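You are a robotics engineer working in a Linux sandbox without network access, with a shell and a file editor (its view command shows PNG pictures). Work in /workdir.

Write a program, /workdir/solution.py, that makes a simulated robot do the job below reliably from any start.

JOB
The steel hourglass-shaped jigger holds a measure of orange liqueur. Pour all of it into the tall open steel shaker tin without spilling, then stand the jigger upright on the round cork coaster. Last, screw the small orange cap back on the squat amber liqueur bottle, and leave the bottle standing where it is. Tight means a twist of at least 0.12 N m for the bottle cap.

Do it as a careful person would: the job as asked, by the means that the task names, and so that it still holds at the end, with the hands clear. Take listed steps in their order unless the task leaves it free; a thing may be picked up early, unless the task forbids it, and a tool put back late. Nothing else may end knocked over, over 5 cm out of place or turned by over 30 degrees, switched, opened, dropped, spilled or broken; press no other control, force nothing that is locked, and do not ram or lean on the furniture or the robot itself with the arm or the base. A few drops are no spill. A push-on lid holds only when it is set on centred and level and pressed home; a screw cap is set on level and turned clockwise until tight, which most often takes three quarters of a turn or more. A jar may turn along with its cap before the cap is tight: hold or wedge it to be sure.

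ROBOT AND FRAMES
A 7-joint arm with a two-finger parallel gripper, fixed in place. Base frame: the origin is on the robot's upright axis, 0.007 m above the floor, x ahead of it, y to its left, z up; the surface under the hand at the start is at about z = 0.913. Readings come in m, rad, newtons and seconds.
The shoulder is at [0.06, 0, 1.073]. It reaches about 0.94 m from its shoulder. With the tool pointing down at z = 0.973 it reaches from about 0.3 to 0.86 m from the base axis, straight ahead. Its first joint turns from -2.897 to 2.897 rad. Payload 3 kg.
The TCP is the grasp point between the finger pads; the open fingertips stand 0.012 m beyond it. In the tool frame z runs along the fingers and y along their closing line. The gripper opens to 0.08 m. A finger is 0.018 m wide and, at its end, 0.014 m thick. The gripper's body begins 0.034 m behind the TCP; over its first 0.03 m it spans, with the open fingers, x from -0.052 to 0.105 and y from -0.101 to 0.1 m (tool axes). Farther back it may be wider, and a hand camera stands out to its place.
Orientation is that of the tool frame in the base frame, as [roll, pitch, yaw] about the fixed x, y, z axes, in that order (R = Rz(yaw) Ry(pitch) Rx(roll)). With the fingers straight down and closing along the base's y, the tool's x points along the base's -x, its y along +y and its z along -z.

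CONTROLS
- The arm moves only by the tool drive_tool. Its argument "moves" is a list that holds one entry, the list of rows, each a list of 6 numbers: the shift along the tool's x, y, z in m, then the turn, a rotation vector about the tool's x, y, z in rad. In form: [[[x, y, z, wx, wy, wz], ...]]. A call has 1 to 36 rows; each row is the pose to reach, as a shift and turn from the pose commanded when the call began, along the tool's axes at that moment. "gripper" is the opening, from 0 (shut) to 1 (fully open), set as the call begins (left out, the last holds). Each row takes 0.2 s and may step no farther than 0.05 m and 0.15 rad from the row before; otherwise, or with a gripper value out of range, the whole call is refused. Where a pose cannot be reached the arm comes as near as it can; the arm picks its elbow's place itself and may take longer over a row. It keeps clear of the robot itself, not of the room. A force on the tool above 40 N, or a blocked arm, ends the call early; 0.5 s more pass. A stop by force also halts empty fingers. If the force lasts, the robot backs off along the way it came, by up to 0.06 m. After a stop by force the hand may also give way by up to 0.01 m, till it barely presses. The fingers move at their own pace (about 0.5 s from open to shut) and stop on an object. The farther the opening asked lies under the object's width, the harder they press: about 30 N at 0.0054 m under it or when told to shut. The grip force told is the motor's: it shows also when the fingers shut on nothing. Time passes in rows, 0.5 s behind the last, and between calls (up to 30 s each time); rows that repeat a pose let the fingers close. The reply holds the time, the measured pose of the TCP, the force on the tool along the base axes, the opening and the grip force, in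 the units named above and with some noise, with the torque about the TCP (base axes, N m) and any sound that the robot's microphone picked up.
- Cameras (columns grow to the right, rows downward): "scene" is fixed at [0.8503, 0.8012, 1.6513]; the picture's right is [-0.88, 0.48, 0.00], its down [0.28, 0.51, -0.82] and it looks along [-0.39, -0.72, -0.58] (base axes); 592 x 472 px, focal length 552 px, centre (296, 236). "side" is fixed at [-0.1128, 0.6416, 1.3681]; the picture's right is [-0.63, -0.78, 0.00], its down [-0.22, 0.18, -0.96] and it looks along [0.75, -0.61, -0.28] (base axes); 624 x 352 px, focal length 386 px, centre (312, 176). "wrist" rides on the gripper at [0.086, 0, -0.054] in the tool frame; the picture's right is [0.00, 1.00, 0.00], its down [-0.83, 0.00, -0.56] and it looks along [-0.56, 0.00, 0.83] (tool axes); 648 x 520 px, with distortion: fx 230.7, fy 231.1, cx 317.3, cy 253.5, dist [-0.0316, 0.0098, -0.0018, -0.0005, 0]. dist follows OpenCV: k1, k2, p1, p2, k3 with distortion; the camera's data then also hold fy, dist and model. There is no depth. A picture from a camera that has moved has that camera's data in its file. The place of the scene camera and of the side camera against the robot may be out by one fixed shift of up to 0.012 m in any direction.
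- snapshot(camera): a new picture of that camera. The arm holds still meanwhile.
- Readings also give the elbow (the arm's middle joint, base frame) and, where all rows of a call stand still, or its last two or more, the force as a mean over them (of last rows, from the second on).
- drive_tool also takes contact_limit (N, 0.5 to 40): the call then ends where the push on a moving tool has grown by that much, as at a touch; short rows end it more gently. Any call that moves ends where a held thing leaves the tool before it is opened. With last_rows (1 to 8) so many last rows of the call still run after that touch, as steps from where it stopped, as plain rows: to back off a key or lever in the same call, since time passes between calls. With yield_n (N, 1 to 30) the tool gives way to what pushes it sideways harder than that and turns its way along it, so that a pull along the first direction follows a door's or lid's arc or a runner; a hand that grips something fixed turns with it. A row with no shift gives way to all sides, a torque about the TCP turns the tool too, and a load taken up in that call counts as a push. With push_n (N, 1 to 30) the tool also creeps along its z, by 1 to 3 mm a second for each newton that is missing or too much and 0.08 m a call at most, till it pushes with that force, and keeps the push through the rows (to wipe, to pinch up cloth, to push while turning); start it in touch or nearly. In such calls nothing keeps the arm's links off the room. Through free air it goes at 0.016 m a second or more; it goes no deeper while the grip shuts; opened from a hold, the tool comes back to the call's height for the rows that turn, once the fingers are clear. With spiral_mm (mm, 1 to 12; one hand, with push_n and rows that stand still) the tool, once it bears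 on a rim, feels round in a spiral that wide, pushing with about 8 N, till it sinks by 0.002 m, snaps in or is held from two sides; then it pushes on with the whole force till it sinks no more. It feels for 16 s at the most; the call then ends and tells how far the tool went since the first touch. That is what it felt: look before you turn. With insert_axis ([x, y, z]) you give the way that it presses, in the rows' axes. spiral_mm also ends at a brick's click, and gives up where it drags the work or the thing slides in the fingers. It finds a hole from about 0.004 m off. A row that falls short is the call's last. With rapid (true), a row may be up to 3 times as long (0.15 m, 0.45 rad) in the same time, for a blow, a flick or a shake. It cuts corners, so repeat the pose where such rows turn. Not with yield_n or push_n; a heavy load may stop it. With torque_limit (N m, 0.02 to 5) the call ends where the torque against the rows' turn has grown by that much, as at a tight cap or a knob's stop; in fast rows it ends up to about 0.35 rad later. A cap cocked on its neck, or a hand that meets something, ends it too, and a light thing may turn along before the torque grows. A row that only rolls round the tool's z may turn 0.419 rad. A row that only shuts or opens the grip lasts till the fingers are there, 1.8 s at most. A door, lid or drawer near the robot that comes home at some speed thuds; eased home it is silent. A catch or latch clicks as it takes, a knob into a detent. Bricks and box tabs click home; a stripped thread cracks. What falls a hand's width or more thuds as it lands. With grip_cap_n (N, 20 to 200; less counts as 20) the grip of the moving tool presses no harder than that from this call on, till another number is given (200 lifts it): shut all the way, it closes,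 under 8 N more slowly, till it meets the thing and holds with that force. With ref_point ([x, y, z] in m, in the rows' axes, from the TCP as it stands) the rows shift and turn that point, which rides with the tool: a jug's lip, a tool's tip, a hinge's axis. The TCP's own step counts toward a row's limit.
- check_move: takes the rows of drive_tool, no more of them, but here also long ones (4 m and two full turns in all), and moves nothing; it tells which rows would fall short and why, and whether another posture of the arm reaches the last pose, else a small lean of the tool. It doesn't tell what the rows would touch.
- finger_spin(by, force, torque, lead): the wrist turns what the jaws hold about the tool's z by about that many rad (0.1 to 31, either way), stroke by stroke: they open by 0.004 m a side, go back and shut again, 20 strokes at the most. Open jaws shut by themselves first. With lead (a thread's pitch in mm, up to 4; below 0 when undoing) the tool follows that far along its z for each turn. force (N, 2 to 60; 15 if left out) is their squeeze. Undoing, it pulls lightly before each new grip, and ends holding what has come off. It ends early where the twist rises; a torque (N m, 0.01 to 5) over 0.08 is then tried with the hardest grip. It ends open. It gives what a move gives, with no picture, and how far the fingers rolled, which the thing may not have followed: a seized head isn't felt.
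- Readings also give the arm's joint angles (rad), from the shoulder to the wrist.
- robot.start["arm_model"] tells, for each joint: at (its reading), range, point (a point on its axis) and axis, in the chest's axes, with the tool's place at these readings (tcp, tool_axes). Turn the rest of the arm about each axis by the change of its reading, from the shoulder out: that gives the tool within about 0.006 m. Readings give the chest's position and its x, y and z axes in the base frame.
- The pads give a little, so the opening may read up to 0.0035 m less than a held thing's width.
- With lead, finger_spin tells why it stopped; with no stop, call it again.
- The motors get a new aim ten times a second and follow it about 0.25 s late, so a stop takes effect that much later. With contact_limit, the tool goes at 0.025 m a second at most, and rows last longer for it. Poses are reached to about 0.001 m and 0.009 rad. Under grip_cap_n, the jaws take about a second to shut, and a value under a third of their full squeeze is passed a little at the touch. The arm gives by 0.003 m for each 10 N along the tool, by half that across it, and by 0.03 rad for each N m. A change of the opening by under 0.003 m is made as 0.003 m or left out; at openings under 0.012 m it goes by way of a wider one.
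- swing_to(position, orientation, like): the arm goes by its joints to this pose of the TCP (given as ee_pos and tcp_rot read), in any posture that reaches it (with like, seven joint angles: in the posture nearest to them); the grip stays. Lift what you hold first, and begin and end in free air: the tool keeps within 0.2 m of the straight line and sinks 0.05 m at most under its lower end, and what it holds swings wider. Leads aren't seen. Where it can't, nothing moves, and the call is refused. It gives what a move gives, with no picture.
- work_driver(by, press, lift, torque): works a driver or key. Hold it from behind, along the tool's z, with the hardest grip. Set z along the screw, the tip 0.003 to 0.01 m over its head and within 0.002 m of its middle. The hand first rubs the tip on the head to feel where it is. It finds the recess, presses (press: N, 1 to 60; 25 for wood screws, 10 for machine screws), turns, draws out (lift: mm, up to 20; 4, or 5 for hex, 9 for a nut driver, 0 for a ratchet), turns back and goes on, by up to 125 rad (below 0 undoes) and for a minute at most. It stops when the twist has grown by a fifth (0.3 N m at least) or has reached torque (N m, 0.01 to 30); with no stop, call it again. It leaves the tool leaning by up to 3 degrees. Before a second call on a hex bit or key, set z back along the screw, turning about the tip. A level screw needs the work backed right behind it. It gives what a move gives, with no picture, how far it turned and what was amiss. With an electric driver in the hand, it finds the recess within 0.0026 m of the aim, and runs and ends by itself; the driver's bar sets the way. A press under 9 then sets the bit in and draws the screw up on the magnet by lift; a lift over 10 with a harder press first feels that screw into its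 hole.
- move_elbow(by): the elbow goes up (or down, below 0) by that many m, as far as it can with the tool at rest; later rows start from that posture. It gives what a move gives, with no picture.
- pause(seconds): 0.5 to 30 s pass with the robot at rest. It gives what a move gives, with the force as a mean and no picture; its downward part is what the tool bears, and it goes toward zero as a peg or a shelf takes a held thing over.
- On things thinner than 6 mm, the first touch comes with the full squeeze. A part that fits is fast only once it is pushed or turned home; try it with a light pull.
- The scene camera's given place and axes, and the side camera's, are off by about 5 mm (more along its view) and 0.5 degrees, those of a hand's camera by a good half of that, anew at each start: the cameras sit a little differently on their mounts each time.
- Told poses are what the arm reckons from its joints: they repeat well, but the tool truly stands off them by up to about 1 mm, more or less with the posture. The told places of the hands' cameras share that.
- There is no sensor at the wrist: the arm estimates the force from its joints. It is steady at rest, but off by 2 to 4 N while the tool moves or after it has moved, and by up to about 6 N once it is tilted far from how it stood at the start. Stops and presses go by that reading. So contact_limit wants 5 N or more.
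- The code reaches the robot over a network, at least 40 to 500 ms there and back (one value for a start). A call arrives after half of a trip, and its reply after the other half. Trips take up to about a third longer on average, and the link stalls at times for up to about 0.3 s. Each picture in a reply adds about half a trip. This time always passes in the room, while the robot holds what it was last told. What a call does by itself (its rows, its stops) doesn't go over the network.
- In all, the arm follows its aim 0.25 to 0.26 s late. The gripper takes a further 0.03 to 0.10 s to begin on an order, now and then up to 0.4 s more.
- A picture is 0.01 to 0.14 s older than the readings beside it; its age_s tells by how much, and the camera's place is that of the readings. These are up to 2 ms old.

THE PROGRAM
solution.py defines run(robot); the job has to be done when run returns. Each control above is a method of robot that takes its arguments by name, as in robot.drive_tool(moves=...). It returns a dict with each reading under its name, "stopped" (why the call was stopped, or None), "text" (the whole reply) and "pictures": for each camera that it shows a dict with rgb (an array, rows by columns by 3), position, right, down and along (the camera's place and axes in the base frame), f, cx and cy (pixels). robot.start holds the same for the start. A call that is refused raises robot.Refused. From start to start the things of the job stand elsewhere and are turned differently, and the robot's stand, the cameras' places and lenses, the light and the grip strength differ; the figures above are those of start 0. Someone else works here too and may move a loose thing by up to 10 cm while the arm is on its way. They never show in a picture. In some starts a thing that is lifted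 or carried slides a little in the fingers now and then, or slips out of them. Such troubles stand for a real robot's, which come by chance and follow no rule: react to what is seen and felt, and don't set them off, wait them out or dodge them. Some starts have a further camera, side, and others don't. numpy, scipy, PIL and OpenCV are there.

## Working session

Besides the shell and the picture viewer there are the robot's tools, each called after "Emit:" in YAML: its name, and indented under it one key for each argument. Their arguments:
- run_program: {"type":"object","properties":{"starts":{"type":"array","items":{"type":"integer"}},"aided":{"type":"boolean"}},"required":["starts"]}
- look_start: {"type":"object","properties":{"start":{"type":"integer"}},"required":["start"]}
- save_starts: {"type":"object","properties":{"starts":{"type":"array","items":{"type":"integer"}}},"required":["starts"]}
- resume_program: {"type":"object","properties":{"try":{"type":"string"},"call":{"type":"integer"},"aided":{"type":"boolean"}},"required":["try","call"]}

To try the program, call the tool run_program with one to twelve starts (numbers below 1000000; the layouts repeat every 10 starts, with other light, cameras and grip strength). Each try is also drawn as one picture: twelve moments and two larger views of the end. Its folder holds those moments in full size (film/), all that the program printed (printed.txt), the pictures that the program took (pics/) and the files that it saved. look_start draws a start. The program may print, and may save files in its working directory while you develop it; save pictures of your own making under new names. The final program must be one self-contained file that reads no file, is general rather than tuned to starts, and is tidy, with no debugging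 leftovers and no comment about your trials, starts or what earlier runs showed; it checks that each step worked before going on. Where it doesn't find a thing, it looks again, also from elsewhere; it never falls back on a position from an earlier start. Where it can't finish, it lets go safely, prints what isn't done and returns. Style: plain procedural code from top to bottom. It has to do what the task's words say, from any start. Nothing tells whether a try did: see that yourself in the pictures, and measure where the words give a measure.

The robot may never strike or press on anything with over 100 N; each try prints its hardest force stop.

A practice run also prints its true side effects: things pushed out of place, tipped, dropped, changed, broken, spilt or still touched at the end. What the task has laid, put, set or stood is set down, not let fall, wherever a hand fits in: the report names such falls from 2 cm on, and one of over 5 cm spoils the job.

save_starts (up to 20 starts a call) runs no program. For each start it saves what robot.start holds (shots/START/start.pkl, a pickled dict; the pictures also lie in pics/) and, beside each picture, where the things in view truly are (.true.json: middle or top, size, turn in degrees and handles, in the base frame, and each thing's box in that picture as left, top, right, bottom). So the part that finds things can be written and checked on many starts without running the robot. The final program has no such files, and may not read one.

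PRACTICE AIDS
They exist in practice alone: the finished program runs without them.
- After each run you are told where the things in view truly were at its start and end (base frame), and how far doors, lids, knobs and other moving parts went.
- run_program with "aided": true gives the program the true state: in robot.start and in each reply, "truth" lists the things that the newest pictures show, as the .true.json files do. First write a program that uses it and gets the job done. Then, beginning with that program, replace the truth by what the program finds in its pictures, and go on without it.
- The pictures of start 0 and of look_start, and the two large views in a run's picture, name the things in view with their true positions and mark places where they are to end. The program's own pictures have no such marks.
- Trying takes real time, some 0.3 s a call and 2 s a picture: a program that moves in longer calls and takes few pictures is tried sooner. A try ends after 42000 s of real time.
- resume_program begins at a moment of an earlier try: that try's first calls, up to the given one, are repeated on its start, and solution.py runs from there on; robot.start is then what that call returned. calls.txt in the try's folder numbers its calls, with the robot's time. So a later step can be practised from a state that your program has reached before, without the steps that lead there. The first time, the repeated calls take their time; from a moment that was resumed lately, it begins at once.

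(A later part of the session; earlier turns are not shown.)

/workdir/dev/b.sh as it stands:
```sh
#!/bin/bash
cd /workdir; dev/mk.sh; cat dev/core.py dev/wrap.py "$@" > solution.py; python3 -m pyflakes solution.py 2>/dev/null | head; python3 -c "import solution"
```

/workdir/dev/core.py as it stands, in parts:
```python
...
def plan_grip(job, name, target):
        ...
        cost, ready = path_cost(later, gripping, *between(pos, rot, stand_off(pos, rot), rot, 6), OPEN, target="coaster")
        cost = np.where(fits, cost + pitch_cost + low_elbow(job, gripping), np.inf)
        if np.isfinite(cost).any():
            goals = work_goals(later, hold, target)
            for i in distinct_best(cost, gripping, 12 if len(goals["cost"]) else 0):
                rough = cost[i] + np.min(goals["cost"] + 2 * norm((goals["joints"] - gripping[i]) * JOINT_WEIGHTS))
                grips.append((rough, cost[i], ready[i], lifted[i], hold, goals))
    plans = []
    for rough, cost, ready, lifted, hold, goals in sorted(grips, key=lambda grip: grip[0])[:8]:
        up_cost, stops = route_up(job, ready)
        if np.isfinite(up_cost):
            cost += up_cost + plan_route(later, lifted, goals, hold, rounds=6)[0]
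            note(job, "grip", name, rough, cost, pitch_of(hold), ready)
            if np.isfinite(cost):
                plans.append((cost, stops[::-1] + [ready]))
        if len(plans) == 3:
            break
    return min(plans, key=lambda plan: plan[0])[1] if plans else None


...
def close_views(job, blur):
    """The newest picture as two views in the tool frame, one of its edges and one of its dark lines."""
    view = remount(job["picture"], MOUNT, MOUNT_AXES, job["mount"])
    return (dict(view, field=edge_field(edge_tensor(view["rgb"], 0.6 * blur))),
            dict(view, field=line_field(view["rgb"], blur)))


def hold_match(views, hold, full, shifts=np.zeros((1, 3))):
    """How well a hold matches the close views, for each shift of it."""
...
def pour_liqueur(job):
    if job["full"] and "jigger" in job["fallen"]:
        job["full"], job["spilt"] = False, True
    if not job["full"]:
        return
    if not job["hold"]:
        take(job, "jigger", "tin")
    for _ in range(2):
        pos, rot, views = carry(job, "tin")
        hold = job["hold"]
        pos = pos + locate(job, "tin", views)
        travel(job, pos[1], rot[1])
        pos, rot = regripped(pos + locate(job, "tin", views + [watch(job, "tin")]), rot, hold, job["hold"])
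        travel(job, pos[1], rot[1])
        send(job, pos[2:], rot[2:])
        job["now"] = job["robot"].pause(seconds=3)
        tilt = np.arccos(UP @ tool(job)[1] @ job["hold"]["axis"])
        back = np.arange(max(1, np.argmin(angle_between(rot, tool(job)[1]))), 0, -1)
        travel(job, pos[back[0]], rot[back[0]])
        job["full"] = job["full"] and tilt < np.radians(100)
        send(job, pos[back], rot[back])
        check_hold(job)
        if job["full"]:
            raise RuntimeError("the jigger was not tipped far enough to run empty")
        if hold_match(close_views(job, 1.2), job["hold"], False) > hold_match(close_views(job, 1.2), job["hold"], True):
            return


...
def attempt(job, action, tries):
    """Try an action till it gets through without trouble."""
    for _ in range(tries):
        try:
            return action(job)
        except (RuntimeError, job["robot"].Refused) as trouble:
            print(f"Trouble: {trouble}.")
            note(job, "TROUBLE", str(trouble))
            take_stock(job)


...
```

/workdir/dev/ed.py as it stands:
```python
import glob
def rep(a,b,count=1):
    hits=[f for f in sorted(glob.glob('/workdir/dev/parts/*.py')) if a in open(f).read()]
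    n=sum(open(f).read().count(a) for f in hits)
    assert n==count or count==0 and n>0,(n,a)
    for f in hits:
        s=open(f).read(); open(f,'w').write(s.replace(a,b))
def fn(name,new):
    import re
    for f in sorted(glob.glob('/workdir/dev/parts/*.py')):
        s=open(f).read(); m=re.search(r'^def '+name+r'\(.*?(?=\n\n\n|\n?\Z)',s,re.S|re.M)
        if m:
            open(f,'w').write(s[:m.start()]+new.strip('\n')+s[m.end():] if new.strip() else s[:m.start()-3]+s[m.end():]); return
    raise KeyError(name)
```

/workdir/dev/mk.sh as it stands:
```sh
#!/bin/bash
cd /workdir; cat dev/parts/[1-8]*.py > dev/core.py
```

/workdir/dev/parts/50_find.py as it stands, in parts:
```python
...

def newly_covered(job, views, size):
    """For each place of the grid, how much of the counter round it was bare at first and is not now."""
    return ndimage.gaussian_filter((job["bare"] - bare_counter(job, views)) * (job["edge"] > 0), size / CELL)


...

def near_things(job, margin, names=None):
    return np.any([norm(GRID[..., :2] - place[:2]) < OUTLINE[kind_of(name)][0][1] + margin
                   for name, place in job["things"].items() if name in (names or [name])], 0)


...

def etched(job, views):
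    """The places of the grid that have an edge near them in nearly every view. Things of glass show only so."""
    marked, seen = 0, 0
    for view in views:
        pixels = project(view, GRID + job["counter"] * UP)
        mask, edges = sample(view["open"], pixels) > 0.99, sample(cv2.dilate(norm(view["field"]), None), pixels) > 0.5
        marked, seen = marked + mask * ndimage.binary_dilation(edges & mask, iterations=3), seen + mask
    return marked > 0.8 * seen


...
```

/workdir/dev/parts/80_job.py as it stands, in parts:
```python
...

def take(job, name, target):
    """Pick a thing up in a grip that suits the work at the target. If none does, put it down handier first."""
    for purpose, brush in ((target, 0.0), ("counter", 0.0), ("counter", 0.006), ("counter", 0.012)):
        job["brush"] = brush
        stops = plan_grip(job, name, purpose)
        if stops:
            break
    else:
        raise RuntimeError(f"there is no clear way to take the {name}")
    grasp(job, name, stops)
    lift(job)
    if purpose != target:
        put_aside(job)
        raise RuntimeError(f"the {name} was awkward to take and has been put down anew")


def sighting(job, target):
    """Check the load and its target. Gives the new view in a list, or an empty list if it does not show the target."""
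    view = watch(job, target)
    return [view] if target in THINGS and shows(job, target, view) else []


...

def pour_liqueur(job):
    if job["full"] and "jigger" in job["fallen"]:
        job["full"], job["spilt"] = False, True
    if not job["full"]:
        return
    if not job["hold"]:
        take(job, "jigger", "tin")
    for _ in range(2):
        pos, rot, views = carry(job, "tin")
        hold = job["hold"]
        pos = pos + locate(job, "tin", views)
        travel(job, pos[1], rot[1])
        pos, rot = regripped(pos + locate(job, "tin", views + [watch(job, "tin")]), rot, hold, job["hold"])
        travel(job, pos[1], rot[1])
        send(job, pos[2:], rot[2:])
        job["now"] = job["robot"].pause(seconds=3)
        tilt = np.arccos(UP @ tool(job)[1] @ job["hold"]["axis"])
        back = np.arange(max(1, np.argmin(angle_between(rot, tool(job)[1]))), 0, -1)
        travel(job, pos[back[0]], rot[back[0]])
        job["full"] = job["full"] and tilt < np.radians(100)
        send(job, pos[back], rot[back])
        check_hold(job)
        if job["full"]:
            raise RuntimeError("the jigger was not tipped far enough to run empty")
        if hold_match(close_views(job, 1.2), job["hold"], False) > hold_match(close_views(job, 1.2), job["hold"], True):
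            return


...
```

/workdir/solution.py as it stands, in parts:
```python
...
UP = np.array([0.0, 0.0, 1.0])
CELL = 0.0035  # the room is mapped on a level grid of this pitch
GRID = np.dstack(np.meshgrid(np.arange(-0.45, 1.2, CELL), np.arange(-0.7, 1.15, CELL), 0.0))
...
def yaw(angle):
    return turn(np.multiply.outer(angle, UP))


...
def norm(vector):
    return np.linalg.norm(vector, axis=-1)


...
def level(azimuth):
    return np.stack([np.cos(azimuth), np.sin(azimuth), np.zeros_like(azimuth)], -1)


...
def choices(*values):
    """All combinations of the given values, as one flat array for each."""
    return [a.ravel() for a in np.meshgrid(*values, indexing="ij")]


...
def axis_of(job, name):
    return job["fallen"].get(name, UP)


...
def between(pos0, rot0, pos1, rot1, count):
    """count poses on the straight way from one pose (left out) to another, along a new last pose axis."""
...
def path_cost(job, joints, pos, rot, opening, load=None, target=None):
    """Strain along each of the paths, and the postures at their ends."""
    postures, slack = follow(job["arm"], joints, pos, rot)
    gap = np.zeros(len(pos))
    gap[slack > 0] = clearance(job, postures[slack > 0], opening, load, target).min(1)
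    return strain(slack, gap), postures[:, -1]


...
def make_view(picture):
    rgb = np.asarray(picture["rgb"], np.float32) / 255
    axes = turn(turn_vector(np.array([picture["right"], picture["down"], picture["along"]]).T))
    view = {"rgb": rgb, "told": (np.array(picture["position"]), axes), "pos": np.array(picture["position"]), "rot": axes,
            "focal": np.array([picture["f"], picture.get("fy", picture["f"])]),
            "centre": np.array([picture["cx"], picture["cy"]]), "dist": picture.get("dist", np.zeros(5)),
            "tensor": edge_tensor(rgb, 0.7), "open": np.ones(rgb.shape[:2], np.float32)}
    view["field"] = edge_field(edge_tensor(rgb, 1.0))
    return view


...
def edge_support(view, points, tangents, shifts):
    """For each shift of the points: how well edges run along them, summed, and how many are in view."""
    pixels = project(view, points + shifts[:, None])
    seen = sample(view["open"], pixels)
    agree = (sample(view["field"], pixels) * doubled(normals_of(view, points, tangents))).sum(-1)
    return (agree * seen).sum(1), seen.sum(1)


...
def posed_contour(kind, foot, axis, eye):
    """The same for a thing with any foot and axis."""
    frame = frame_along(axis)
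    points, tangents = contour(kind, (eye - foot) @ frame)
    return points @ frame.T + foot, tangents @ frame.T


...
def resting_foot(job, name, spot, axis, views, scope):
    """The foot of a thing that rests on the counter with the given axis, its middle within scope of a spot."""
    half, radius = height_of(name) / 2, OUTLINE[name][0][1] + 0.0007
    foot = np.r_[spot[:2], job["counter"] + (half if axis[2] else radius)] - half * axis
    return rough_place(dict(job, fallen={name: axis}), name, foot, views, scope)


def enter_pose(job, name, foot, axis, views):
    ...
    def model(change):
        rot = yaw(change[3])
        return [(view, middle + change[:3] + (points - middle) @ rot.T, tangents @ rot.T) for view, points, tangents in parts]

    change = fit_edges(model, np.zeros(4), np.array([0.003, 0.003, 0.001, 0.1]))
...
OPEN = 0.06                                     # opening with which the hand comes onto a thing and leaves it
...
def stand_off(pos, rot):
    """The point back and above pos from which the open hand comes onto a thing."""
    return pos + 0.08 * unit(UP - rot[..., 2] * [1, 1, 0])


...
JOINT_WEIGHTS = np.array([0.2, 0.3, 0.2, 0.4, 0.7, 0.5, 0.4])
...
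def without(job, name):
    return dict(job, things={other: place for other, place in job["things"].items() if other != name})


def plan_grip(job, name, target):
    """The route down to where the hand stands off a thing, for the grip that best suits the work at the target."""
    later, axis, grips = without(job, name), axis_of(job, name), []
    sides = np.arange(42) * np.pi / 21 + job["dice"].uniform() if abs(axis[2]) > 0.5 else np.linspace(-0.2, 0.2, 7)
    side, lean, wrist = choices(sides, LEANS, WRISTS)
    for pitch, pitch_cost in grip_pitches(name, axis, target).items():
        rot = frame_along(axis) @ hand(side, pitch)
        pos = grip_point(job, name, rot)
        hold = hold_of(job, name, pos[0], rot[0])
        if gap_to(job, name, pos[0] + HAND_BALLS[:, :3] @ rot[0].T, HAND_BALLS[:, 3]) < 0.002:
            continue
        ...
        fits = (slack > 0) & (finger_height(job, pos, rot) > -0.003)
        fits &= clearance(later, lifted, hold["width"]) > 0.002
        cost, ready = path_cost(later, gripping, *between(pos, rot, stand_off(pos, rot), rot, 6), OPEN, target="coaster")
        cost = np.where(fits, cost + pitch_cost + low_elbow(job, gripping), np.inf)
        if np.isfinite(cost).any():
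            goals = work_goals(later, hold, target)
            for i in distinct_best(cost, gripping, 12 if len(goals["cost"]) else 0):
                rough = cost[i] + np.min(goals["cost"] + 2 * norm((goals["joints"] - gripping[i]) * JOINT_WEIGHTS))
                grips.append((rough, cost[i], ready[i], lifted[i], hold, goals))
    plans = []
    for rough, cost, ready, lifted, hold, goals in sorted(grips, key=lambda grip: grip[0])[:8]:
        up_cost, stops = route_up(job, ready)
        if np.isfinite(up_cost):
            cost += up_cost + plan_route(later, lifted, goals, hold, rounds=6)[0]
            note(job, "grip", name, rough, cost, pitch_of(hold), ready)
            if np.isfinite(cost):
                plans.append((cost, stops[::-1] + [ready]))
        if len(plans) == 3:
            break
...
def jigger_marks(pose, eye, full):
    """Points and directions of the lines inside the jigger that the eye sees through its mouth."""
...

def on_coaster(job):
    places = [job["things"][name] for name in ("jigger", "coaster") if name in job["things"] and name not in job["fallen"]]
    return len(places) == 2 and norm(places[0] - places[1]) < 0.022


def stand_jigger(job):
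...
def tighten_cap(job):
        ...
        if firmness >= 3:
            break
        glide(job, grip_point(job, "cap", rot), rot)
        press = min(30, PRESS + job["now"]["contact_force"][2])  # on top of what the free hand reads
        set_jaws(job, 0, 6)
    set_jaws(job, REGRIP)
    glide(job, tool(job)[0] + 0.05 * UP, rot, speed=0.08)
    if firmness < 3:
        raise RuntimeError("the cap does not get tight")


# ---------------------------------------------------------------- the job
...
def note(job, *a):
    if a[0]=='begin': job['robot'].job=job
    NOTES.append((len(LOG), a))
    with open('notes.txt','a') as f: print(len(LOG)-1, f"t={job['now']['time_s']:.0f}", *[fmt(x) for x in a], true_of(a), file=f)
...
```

```bash
cd /workdir/dev && cat > p.py <<'EOF'
from ed import *
rep('''        except (RuntimeError, job["robot"].Refused) as trouble:
''','''        except Exception as trouble:  # whatever it is, the hand must not be left at work
''')
rep('''    for rough, cost, ready, lifted, hold, goals in sorted''','''    for _, cost, ready, lifted, hold, goals in sorted''')
rep('''note(job, "grip", name, rough, cost,''','''note(job, "grip", name, 0.0, cost,''')
rep('''        if hold_match(close_views(job, 1.2), job["hold"], False) > hold_match(close_views(job, 1.2), job["hold"], True):
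            return
''','''        inside = close_views(job, 1.2)
        if hold_match(inside, job["hold"], full=False) > hold_match(inside, job["hold"], full=True):
            return
    print("Doubt: the jigger was tipped right over twice, but does not look empty.")
''')
EOF
python3 p.py; cat > final.sh <<'EOF'
#!/bin/bash
cd /workdir; dev/mk.sh; grep -v '^ *note(job' dev/core.py > solution.py; python3 -m pyflakes solution.py; python3 -c "import solution"; grep -n "note(\|open(\|pickle\|truth" solution.py; wc -l solution.py
EOF
chmod +x final.sh; ./final.sh; awk 'length>120{print FILENAME":"FNR": "length": "$0}' ../solution.py
```

```text
1731 solution.py
../solution.py:138: 121:     cells = np.clip((points[..., :2] - GRID[0, 0, :2]) / CELL + 0.5, 0, np.array(layer.shape[::-1]) - 1).astype(np.int32)
../solution.py:434: 121:     view = {"rgb": rgb, "told": (np.array(picture["position"]), axes), "pos": np.array(picture["position"]), "rot": axes,
../solution.py:562: 122:     shank = np.vstack([pad[::2] + [0, 0.001, 0], np.stack(choices([-0.011, 0.011], [0.008, 0.026], [-0.021, -0.036]), 1)])
../solution.py:740: 126:             matches[i] += cv2.matchTemplate(orange_and_dark, cv2.GaussianBlur(model, (0, 0), 2.5), cv2.TM_CCOEFF_NORMED).max()
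../solution.py:758: 126:         return [(view, middle + change[:3] + (points - middle) @ rot.T, tangents @ rot.T) for view, points, tangents in parts]
../solution.py:790: 126:         poses += [(resting_foot(job, "jigger", spot, axis, views, 0.035), axis) for axis in level(np.arange(48) * np.pi / 24)]
../solution.py:809: 122:             bare, seen = bare + mask * (abs(red - green) < 0.07) * (abs(green - blue) < 0.11) * (red > -0.42), seen + mask
../solution.py:830: 121:     job["edge"] = CELL * ndimage.distance_transform_edt(cv2.fillConvexPoly(np.zeros(pieces.shape, np.uint8), corners, 1))
../solution.py:1098: 131:     lookout = dice.uniform(0.06, 0.16, (count, 1)) * (np.cross(rot1[..., 1], UP) + dice.choice([-1, 1], (count, 1)) * rot1[..., 1])
../solution.py:1125: 121:         promise = costs[:, None] + goals["cost"] + 5 * way + 2 * norm((nodes[:, None] - goals["joints"]) * JOINT_WEIGHTS)
../solution.py:1176: 121:         cost, ready = path_cost(later, gripping, *between(pos, rot, stand_off(pos, rot), rot, 6), OPEN, target="coaster")
../solution.py:1292: 124:     for steep, azimuths in ((True, 0.65 + 0.72 * (np.array(sweep[::-1]) - 0.65)), (True, [-0.4, -0.1, 0.3, 0.65, 1.0, 1.4]),
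../solution.py:1323: 123:     agree, seen = edge_support(views[0], *posed_contour(hold["name"], hold["foot"], hold["axis"], views[0]["pos"]), shifts)
../solution.py:1482: 122:     """Bring the held thing over the target, seeing it on the way. Gives the path of the work there and the last views."""
../solution.py:1567: 123:     places = [job["things"][name] for name in ("jigger", "coaster") if name in job["things"] and name not in job["fallen"]]
python3.13: No module named pyflakes
```

```bash
cd /workdir/dev && cat > p.py <<'EOF'
from ed import *
rep('''    cells = np.clip((points[..., :2] - GRID[0, 0, :2]) / CELL + 0.5, 0, np.array(layer.shape[::-1]) - 1).astype(np.int32)
''','''    last = np.array(layer.shape[::-1]) - 1
    cells = np.clip((points[..., :2] - GRID[0, 0, :2]) / CELL + 0.5, 0, last).astype(np.int32)
''')
rep('''    rgb = np.asarray(picture["rgb"], np.float32) / 255
''','''    rgb, pos = np.asarray(picture["rgb"], np.float32) / 255, np.array(picture["position"])
''')
rep('''"told": (np.array(picture["position"]), axes), "pos": np.array(picture["position"]), "rot": axes,''','''"told": (pos, axes), "pos": pos, "rot": axes,''')
rep('''    shank = np.vstack([pad[::2] + [0, 0.001, 0], np.stack(choices([-0.011, 0.011], [0.008, 0.026], [-0.021, -0.036]), 1)])
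''','''    root = np.stack(choices([-0.011, 0.011], [0.008, 0.026], [-0.021, -0.036]), 1)
    shank = np.vstack([pad[::2] + [0, 0.001, 0], root])
''')
rep('''            matches[i] += cv2.matchTemplate(orange_and_dark, cv2.GaussianBlur(model, (0, 0), 2.5), cv2.TM_CCOEFF_NORMED).max()
''','''            model = cv2.GaussianBlur(model, (0, 0), 2.5)
            matches[i] += cv2.matchTemplate(orange_and_dark, model, cv2.TM_CCOEFF_NORMED).max()
''')
rep('''        rot = yaw(change[3])
        return [(view, middle + change[:3] + (points - middle) @ rot.T, tangents @ rot.T) for view, points, tangents in parts]
''','''        pos, rot = middle + change[:3], yaw(change[3])
        return [(view, pos + (points - middle) @ rot.T, tangents @ rot.T) for view, points, tangents in parts]
''')
rep('''        poses += [(resting_foot(job, "jigger", spot, axis, views, 0.035), axis) for axis in level(np.arange(48) * np.pi / 24)]
''','''        for axis in level(np.arange(48) * np.pi / 24):
            poses.append((resting_foot(job, "jigger", spot, axis, views, 0.035), axis))
''')
rep('''            bare, seen = bare + mask * (abs(red - green) < 0.07) * (abs(green - blue) < 0.11) * (red > -0.42), seen + mask
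''','''            alike = (abs(red - green) < 0.07) & (abs(green - blue) < 0.11) & (red > -0.42)
            bare, seen = bare + mask * alike, seen + mask
''')
rep('''    job["edge"] = CELL * ndimage.distance_transform_edt(cv2.fillConvexPoly(np.zeros(pieces.shape, np.uint8), corners, 1))
''','''    surface = cv2.fillConvexPoly(np.zeros(pieces.shape, np.uint8), corners, 1)
    job["edge"] = CELL * ndimage.distance_transform_edt(surface)
''')
rep('''    lookout = dice.uniform(0.06, 0.16, (count, 1)) * (np.cross(rot1[..., 1], UP) + dice.choice([-1, 1], (count, 1)) * rot1[..., 1])
''','''    away, side = dice.uniform(0.06, 0.16, (count, 1)), dice.choice([-1, 1], (count, 1))
    lookout = away * (np.cross(rot1[..., 1], UP) + side * rot1[..., 1])
''')
rep('''        promise = costs[:, None] + goals["cost"] + 5 * way + 2 * norm((nodes[:, None] - goals["joints"]) * JOINT_WEIGHTS)
''','''        unlike = norm((nodes[:, None] - goals["joints"]) * JOINT_WEIGHTS)
        promise = costs[:, None] + goals["cost"] + 5 * way + 2 * unlike
''')
rep('''        cost, ready = path_cost(later, gripping, *between(pos, rot, stand_off(pos, rot), rot, 6), OPEN, target="coaster")
''','''        retreat = between(pos, rot, stand_off(pos, rot), rot, 6)
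        cost, ready = path_cost(later, gripping, *retreat, OPEN, target="coaster")
''')
rep('''    for steep, azimuths in ((True, 0.65 + 0.72 * (np.array(sweep[::-1]) - 0.65)), (True, [-0.4, -0.1, 0.3, 0.65, 1.0, 1.4]),
                            (False, [1.15, 0.65, 0.15, -0.5])):
''','''    back = 0.65 + 0.72 * (np.array(sweep[::-1]) - 0.65)
    for steep, azimuths in ((True, back), (True, [-0.4, -0.1, 0.3, 0.65, 1.0, 1.4]), (False, [1.15, 0.65, 0.15, -0.5])):
''')
rep('''    agree, seen = edge_support(views[0], *posed_contour(hold["name"], hold["foot"], hold["axis"], views[0]["pos"]), shifts)
    if hold["name"] == "jigger":
        marks = edge_support(views[1], *jigger_marks(hold, views[1]["pos"], full), shifts)
''','''    edges, lines = views
    agree, seen = edge_support(edges, *posed_contour(hold["name"], hold["foot"], hold["axis"], edges["pos"]), shifts)
    if hold["name"] == "jigger":
        marks = edge_support(lines, *jigger_marks(hold, lines["pos"], full), shifts)
''')
rep('''Bring the held thing over the target, seeing it on the way. Gives the path of the work there and the last views.''','''Bring the held thing over the target, watching both. Gives the path of the work there and the last views.''')
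fn('on_coaster','''def on_coaster(job):
    things = job["things"]
    standing = all(name in things and name not in job["fallen"] for name in ("jigger", "coaster"))
    return standing and norm(things["jigger"] - things["coaster"]) < 0.022
''')
EOF
python3 p.py
cat > lint.py <<'EOF'
import ast,sys,symtable,builtins
src=open(sys.argv[1]).read(); tree=ast.parse(src); top=symtable.symtable(src,'s','exec')
G={s.get_name() for s in top.get_symbols() if s.is_assigned() or s.is_imported()}
def walk(t):
    for s in t.get_symbols():
        if s.is_global() and s.is_referenced() and s.get_name() not in G and not hasattr(builtins,s.get_name()): print('undefined',t.get_name(),s.get_name())
        if t is not top and s.is_local() and s.get_name() in G and t.get_name() not in('genexpr','lambda'): print('shadows',t.get_name(),s.get_name())
    for c in t.get_children(): walk(c)
walk(top)
loads={n.id for n in ast.walk(tree) if isinstance(n,ast.Name) and isinstance(n.ctx,ast.Load)}
print('unused globals',G-loads)
F={f.name:f for f in tree.body if isinstance(f,ast.FunctionDef)}
for f in F.values():
    st={n.id for n in ast.walk(f) if isinstance(n,ast.Name) and isinstance(n.ctx,ast.Store)}|{a.arg for a in f.args.args}
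    ld={n.id for n in ast.walk(f) if isinstance(n,ast.Name) and isinstance(n.ctx,ast.Load)}
    if st-ld-{'_'}: print('unused',f.name,st-ld-{'_'})
    late=[n for n in ld-st if n in F and F[n].lineno>f.lineno]
    if late: print('forward ref',f.name,late)
for i,l in enumerate(src.split('\n')):
    if len(l)>120 or l!=l.rstrip(): print('line',i+1,len(l))
EOF
sed -i 's#python3 -m pyflakes solution.py;#python3 dev/lint.py solution.py;#' final.sh; sed -i 's#python3 -m pyflakes solution.py 2>/dev/null | head; ##' b.sh; ./final.sh
```

```text
shadows gap_to x
shadows gap_to y
shadows project x
shadows project y
shadows plan_grip grips
unused globals {'run'}
forward ref newly_covered ['bare_counter']
forward ref take ['put_aside']
forward ref carry ['put_aside']
1742 solution.py
```

```bash
cd /workdir/dev && cat > p.py <<'EOF'
from ed import *
import re
rep('''    later, axis, grips = without(job, name), axis_of(job, name), []''','''    later, axis, options = without(job, name), axis_of(job, name), []''')
rep('''grips.append((rough''','''options.append((rough''')
rep('''sorted(grips, key=lambda grip: grip[0])''','''sorted(options, key=lambda option: option[0])''')
s=open('parts/50_find.py').read()
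a,b=s.index('def near_things('),s.index('def etched(')
block=s[a:b]; s=s[:a]+s[b:]
s=s.replace('def newly_covered(',block+'def newly_covered(')
open('parts/50_find.py','w').write(s)
s=open('parts/80_job.py').read()
a,b=s.index('def take('),s.index('def sighting(')
block=s[a:b]; s=s[:a]+s[b:]
s=s.replace('def pour_liqueur(',block+'def pour_liqueur(')
open('parts/80_job.py','w').write(s)
EOF
python3 p.py; ./final.sh; cp ../solution.py old/solution_034.py; md5sum ../solution.py
```

```text
shadows gap_to x
shadows gap_to y
shadows project x
shadows project y
unused globals {'run'}
forward ref carry ['put_aside']
1742 solution.py
0d97ed971556b5b64aba74221d56387a  ../solution.py
```

Emit:
run_program:
  starts: [94,95,96,97,98,99,100,101,102,103,104,105]

```text
start 94: the program ran to its end; ended at 860 s after 518 calls; force stops 0; side effects: none; picture: runs/034_start94/film.png
truly, at the start (base frame, m): jigger middle [0.181, 0.522, 0.974], turned 46.0 degrees; shaker tin middle [0.459, 0.629, 0.996], turned 105.0 degrees; coaster top [0.07, 0.647, 0.919], turned -82.0 degrees; orange liqueur bottle middle [0.414, 0.243, 1.022], turned -91.0 degrees; bottle pourer middle [0.454, 0.39, 1.286], turned -133.0 degrees; mezcal bottle middle [0.454, 0.39, 1.088], turned -133.0 degrees
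truly, at the end (base frame, m): jigger middle [0.072, 0.648, 0.98], turned 89.0 degrees; shaker tin middle [0.459, 0.629, 0.996], turned 105.0 degrees; coaster top [0.07, 0.647, 0.919], turned -82.0 degrees; orange liqueur bottle middle [0.415, 0.243, 1.022], turned -90.0 degrees; bottle pourer middle [0.454, 0.39, 1.286], turned -133.0 degrees; bottle cap middle [0.415, 0.243, 1.122], turned 14.0 degrees; mezcal bottle middle [0.454, 0.39, 1.088], turned -133.0 degrees
Done.

start 95: the program ran to its end; ended at 658 s after 425 calls; force stops 0; side effects: none; picture: runs/034_start95/film.png
truly, at the start (base frame, m): jigger middle [0.682, 0.095, 0.973], turned 61.0 degrees; shaker tin middle [0.769, 0.387, 0.995], turned -26.0 degrees; coaster top [0.458, 0.318, 0.918], turned -27.0 degrees; orange liqueur bottle middle [0.836, 0.238, 1.021], turned -68.0 degrees
truly, at the end (base frame, m): jigger middle [0.458, 0.318, 0.979], turned 119.0 degrees; shaker tin middle [0.769, 0.387, 0.995], turned -26.0 degrees; coaster top [0.458, 0.318, 0.918], turned -27.0 degrees; orange liqueur bottle middle [0.835, 0.238, 1.021], turned -70.0 degrees; bottle pourer middle [0.878, 0.074, 1.285], turned -133.0 degrees; bottle cap middle [0.835, 0.238, 1.122], turned -4.0 degrees
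Done.

start 96: the program ran to its end; ended at 813 s after 472 calls; force stops 0; side effects: none; picture: runs/034_start96/film.png
truly, at the start (base frame, m): jigger middle [0.553, 0.247, 0.99], turned -129.0 degrees; shaker tin middle [0.773, 0.473, 1.012], turned -1.0 degrees; coaster top [0.494, 0.353, 0.935], turned 32.0 degrees; orange liqueur bottle middle [0.768, 0.042, 1.038], turned 143.0 degrees
truly, at the end (base frame, m): jigger middle [0.493, 0.353, 0.996], turned -147.0 degrees; shaker tin middle [0.773, 0.473, 1.012], turned -1.0 degrees; coaster top [0.494, 0.353, 0.935], turned 32.0 degrees; orange liqueur bottle middle [0.768, 0.04, 1.038], turned 142.0 degrees; bottle cap middle [0.768, 0.04, 1.138], turned 38.0 degrees; bottle pourer middle [0.924, 0.133, 1.302], turned -128.0 degrees
Done.

start 97: the program ran to its end; ended at 769 s after 482 calls; force stops 0; side effects: none; picture: runs/034_start97/film.png
truly, at the start (base frame, m): jigger middle [0.139, 0.449, 0.975], turned 139.0 degrees; shaker tin middle [0.532, 0.521, 0.997], turned 88.0 degrees; coaster top [0.076, 0.579, 0.92], turned -49.0 degrees; orange liqueur bottle middle [0.276, 0.339, 1.023], turned 110.0 degrees; bottle pourer middle [0.472, 0.348, 1.287], turned -133.0 degrees; mezcal bottle middle [0.472, 0.348, 1.089], turned -133.0 degrees
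truly, at the end (base frame, m): jigger middle [0.077, 0.579, 0.981], turned 166.0 degrees; shaker tin middle [0.532, 0.521, 0.997], turned 88.0 degrees; coaster top [0.076, 0.579, 0.92], turned -49.0 degrees; orange liqueur bottle middle [0.277, 0.34, 1.023], turned 111.0 degrees; bottle pourer middle [0.472, 0.348, 1.287], turned -133.0 degrees; bottle cap middle [0.277, 0.34, 1.124], turned 44.0 degrees; mezcal bottle middle [0.472, 0.348, 1.089], turned -133.0 degrees
Done.

start 98: the program ran to its end; ended at 682 s after 428 calls; force stops 0; side effects: none; picture: runs/034_start98/film.png
truly, at the start (base frame, m): jigger middle [0.536, 0.398, 0.976], turned -47.0 degrees; shaker tin middle [0.785, 0.224, 0.998], turned 128.0 degrees; coaster top [0.427, 0.343, 0.921], turned -145.0 degrees; orange liqueur bottle middle [0.727, 0.048, 1.024], turned -41.0 degrees; bottle pourer middle [0.881, 0.133, 1.288], turned -129.0 degrees
truly, at the end (base frame, m): jigger middle [0.426, 0.345, 0.982], turned -147.0 degrees; shaker tin middle [0.785, 0.224, 0.998], turned 128.0 degrees; coaster top [0.427, 0.343, 0.921], turned -145.0 degrees; orange liqueur bottle middle [0.728, 0.049, 1.024], turned -40.0 degrees; bottle cap middle [0.728, 0.049, 1.124], turned 31.0 degrees; bottle pourer middle [0.881, 0.133, 1.288], turned -129.0 degrees
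Done.

start 99: the program ran to its end; ended at 683 s after 443 calls; force stops 0; side effects: none; picture: runs/034_start99/film.png
truly, at the start (base frame, m): jigger middle [0.484, 0.145, 0.982], turned -32.0 degrees; shaker tin middle [0.74, 0.225, 1.004], turned -35.0 degrees; coaster top [0.466, 0.319, 0.927], turned 123.0 degrees; orange liqueur bottle middle [0.715, -0.017, 1.03], turned 68.0 degrees
truly, at the end (base frame, m): jigger middle [0.464, 0.318, 0.988], turned 9.0 degrees; shaker tin middle [0.74, 0.225, 1.004], turned -35.0 degrees; coaster top [0.466, 0.319, 0.927], turned 123.0 degrees; orange liqueur bottle middle [0.715, -0.018, 1.03], turned 67.0 degrees; bottle cap middle [0.715, -0.018, 1.131], turned 83.0 degrees; bottle pourer middle [0.836, 0.049, 1.294], turned -133.0 degrees
Done.

start 100: the program ran to its end; ended at 635 s after 440 calls; force stops 0; side effects: none; picture: runs/034_start100/film.png
truly, at the start (base frame, m): jigger middle [0.756, 0.281, 0.971], turned -111.0 degrees; shaker tin middle [0.602, 0.198, 0.993], turned 163.0 degrees; coaster top [0.427, 0.254, 0.916], turned 160.0 degrees; orange liqueur bottle middle [0.747, -0.027, 1.019], turned -75.0 degrees; martini glass middle [0.383, 0.454, 0.993], turned 115.0 degrees; shaker cap middle [0.588, 0.421, 0.996], turned 135.0 degrees; martini glass middle [0.46, 0.54, 0.993], turned -65.0 degrees; coaster middle [0.427, 0.254, 0.913], turned 160.0 degrees; shaker strainer top middle [0.588, 0.42, 0.948], turned 135.0 degrees
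truly, at the end (base frame, m): jigger middle [0.428, 0.254, 0.977], turned -76.0 degrees; shaker tin middle [0.602, 0.198, 0.993], turned 163.0 degrees; coaster top [0.427, 0.254, 0.916], turned 160.0 degrees; orange liqueur bottle middle [0.745, -0.027, 1.019], turned -75.0 degrees; bottle cap middle [0.745, -0.027, 1.12], turned 60.0 degrees; bottle pourer middle [0.865, 0.039, 1.283], turned -135.0 degrees
Done.

start 101: the program ran to its end; ended at 744 s after 459 calls; force stops 0; side effects: none; picture: runs/034_start101/film.png
truly, at the start (base frame, m): jigger middle [0.36, 0.5, 0.977], turned -10.0 degrees; shaker tin middle [0.684, 0.408, 0.999], turned -160.0 degrees; coaster top [0.319, 0.653, 0.922], turned 139.0 degrees; orange liqueur bottle middle [0.367, 0.222, 1.025], turned -162.0 degrees; bottle pourer middle [0.494, 0.266, 1.288], turned -178.0 degrees
truly, at the end (base frame, m): jigger middle [0.315, 0.651, 0.983], turned 47.0 degrees; shaker tin middle [0.684, 0.408, 0.999], turned -160.0 degrees; coaster top [0.319, 0.653, 0.922], turned 139.0 degrees; orange liqueur bottle middle [0.367, 0.224, 1.025], turned -161.0 degrees; bottle pourer middle [0.494, 0.266, 1.288], turned -178.0 degrees; bottle cap middle [0.367, 0.224, 1.125], turned -10.0 degrees; mezcal bottle middle [0.494, 0.266, 1.091], turned -178.0 degrees
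Done.

start 102: the program ran to its end; ended at 623 s after 436 calls; force stops 0; side effects: none; picture: runs/034_start102/film.png
truly, at the start (base frame, m): jigger middle [0.656, 0.132, 0.982], turned 29.0 degrees; shaker tin middle [0.683, 0.297, 1.004], turned -41.0 degrees; coaster top [0.472, 0.363, 0.927], turned -136.0 degrees; orange liqueur bottle middle [0.784, 0.18, 1.03], turned -81.0 degrees; bottle pourer middle [0.895, 0.108, 1.294], turned -135.0 degrees
truly, at the end (base frame, m): jigger middle [0.468, 0.361, 0.988], turned 40.0 degrees; shaker tin middle [0.683, 0.297, 1.004], turned -41.0 degrees; coaster top [0.472, 0.363, 0.927], turned -136.0 degrees; orange liqueur bottle middle [0.783, 0.183, 1.03], turned -78.0 degrees; bottle pourer middle [0.895, 0.108, 1.294], turned -135.0 degrees; bottle cap middle [0.783, 0.183, 1.131], turned 99.0 degrees
Done.

start 103: the program ran to its end; ended at 614 s after 430 calls; force stops 0; side effects: none; picture: runs/034_start103/film.png
truly, at the start (base frame, m): jigger middle [0.636, 0.067, 0.984], turned -145.0 degrees; shaker tin middle [0.853, 0.293, 1.006], turned -165.0 degrees; coaster top [0.468, 0.213, 0.929], turned -84.0 degrees; orange liqueur bottle middle [0.735, -0.056, 1.032], turned 113.0 degrees; martini glass middle [0.379, 0.425, 1.006], turned 116.0 degrees; coaster middle [0.468, 0.213, 0.926], turned -84.0 degrees
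truly, at the end (base frame, m): jigger middle [0.465, 0.214, 0.99], turned -124.0 degrees; shaker tin middle [0.853, 0.293, 1.006], turned -165.0 degrees; coaster top [0.468, 0.213, 0.929], turned -84.0 degrees; orange liqueur bottle middle [0.735, -0.056, 1.032], turned 113.0 degrees; bottle cap middle [0.735, -0.056, 1.133], turned 40.0 degrees; bottle pourer middle [0.868, 0.019, 1.296], turned -134.0 degrees
Done.

start 104: the program ran to its end; ended at 716 s after 512 calls; force stops 0; side effects: none; picture: runs/034_start104/film.png
truly, at the start (base frame, m): jigger middle [0.616, 0.257, 0.975], turned 46.0 degrees; shaker tin middle [0.894, 0.363, 0.997], turned 105.0 degrees; coaster top [0.505, 0.382, 0.92], turned -82.0 degrees; orange liqueur bottle middle [0.849, -0.023, 1.023], turned -91.0 degrees; martini glass middle [0.393, 0.522, 0.997], turned 117.0 degrees
truly, at the end (base frame, m): jigger middle [0.499, 0.379, 0.981], turned 74.0 degrees; shaker tin middle [0.894, 0.363, 0.997], turned 105.0 degrees; coaster top [0.505, 0.382, 0.92], turned -82.0 degrees; orange liqueur bottle middle [0.848, -0.022, 1.023], turned -92.0 degrees; bottle pourer middle [0.889, 0.124, 1.287], turned -133.0 degrees; bottle cap middle [0.848, -0.022, 1.123], turned 2.0 degrees
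Done.

start 105: the program ran to its end; ended at 810 s after 474 calls; force stops 0; side effects: none; picture: runs/034_start105/film.png
truly, at the start (base frame, m): jigger middle [0.682, 0.095, 0.986], turned 61.0 degrees; shaker tin middle [0.769, 0.387, 1.008], turned -26.0 degrees; coaster top [0.458, 0.318, 0.931], turned -27.0 degrees; orange liqueur bottle middle [0.836, 0.238, 1.034], turned -68.0 degrees; martini glass middle [0.385, 0.476, 1.008], turned 117.0 degrees
truly, at the end (base frame, m): jigger middle [0.458, 0.316, 0.992], turned 104.0 degrees; shaker tin middle [0.769, 0.387, 1.008], turned -26.0 degrees; coaster top [0.458, 0.318, 0.931], turned -27.0 degrees; orange liqueur bottle middle [0.835, 0.233, 1.034], turned -73.0 degrees; bottle pourer middle [0.878, 0.074, 1.298], turned -133.0 degrees; bottle cap middle [0.835, 0.233, 1.134], turned -5.0 degrees
Done.
```

```bash
cd /workdir && ls runs/034_start94 runs/034_start94/film; ls runs/034_start94/pics | wc -l; ls runs/034_start94/pics | tail -4; tail -14 runs/034_start94/calls.txt | cut -c1-260
```

```text
runs/034_start94:
calls.txt
film
film.png
pics
printed.txt
solution.py

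runs/034_start94/film:
00_0s.png
01_22s.png
02_80s.png
03_111s.png
04_161s.png
05_208s.png
06_290s.png
07_358s.png
08_494s.png
09_610s.png
10_791s.png
11_860s.png
138
529_wrist.json
529_wrist.png
565_wrist.json
565_wrist.png
505 837.7 s drive_tool
506 839.1 s drive_tool
507 840.5 s drive_tool
508 841.9 s drive_tool
509 843.3 s drive_tool
510 844.7 s drive_tool
511 846.2 s drive_tool
512 847.6 s drive_tool
513 850.1 s drive_tool
514 851.7 s drive_tool
515 852.0 s snapshot
516 854.1 s drive_tool
517 856.3 s drive_tool
518 859.9 s drive_tool
```

View /workdir/runs/034_start94/film.png

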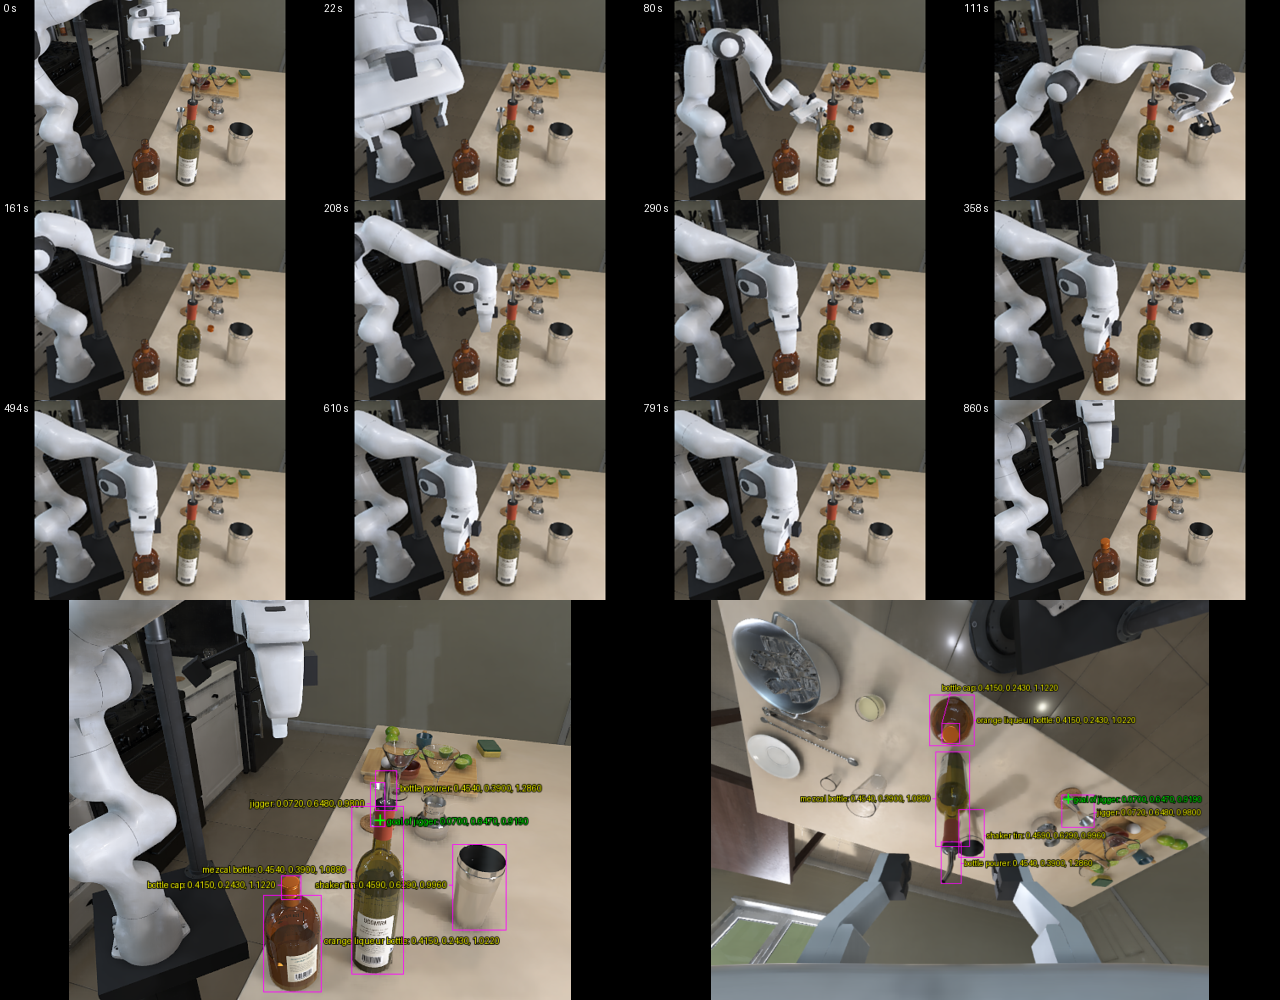

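```bash
cd /workdir/dev && cat > v_pour.py <<'EOF'
import sys,glob,cv2,numpy as np
cols=[]
for run in sorted(glob.glob('../runs/'+sys.argv[1]),key=lambda r:int(r.split('start')[1])):
    calls=[l.split()[-1] for l in open(run+'/calls.txt') if l[0].isdigit()]
    pics=sorted(glob.glob(run+'/pics/*_wrist.png')); pics=pics[len(pics)-calls.count('snapshot'):]
    k=calls[:calls.index('pause')].count('snapshot')
    col=np.vstack([cv2.resize(cv2.imread(pics[i])[40:300,187:447],(250,250)) for i in (k-1,k)])
    cv2.putText(col,run.split('start')[1],(4,20),0,.7,(0,255,255),2); cols.append(col)
cv2.imwrite('z.png',np.vstack([np.hstack(cols[:6]),np.hstack(cols[6:])]))
EOF
python3 v_pour.py '034_*'
```

```text
(no output)
```

View /workdir/dev/z.png

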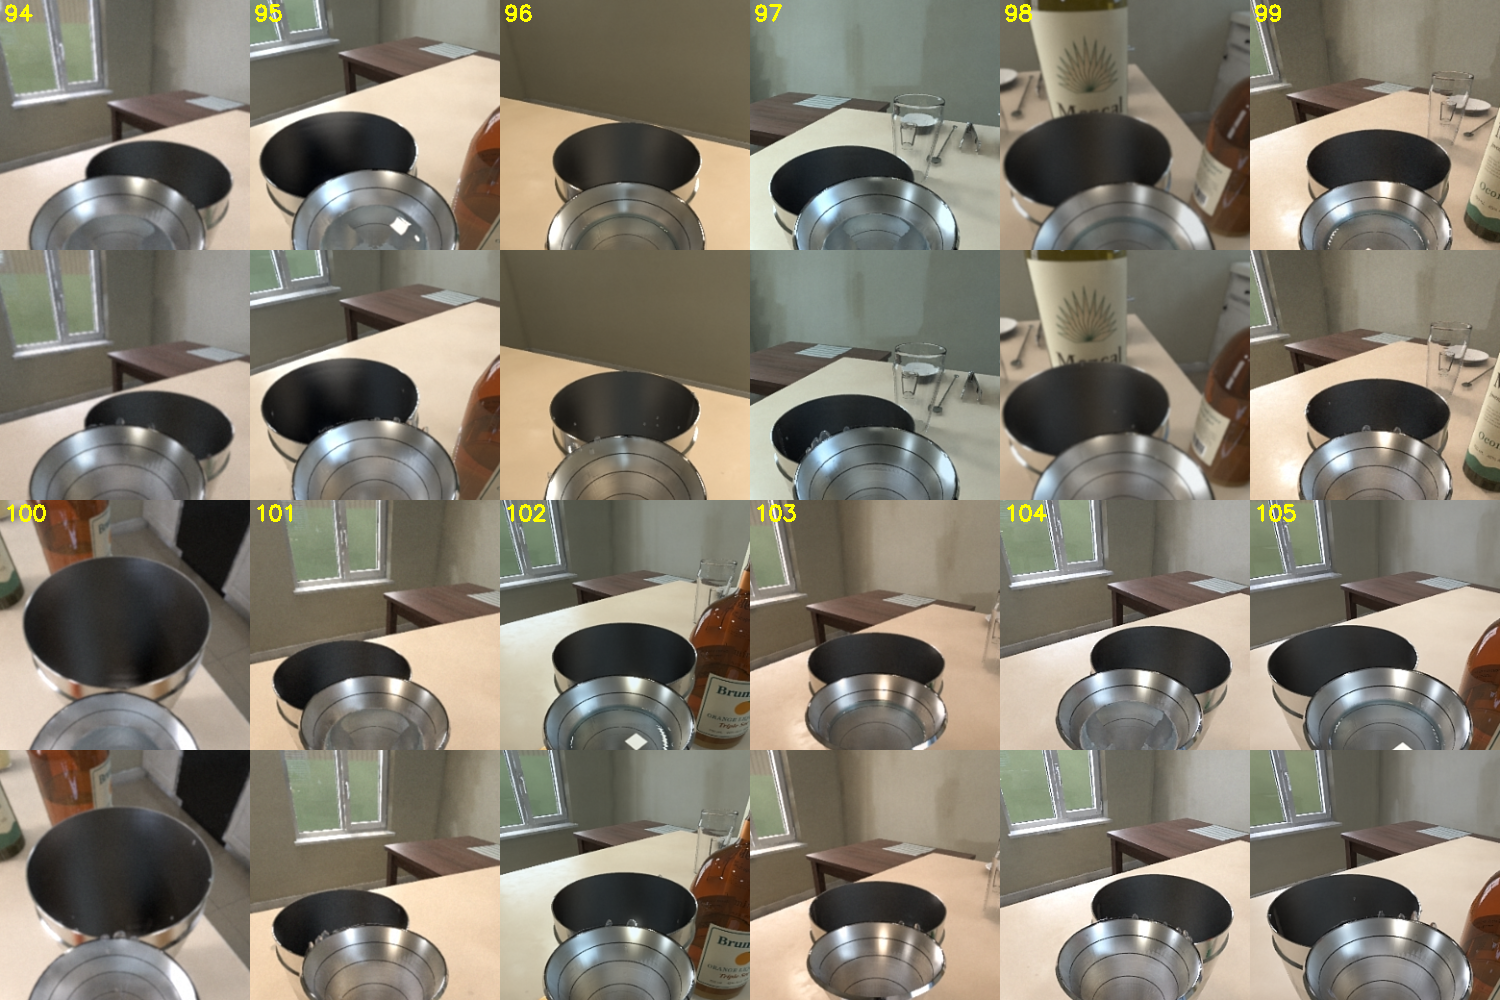

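```bash
cd /workdir/dev && cat > p.py <<'EOF'
from ed import *
rep('''        raise RuntimeError("the cap does not get tight")
''','''        raise RuntimeError("the cap does not get tight")
    print(f"The cap is tight: it takes a twist of {twist:.2f} N m.")
''')
EOF
python3 p.py; ./final.sh; cp ../solution.py old/solution_035.py; md5sum ../solution.py; sed -i 's/\[40:300,187:447\]/[150:410,187:447]/' v_pour.py
```

```text
shadows gap_to x
shadows gap_to y
shadows project x
shadows project y
unused globals {'run'}
forward ref carry ['put_aside']
1743 solution.py
37754b4439b6497ecb672bfd12ec25d4  ../solution.py
```

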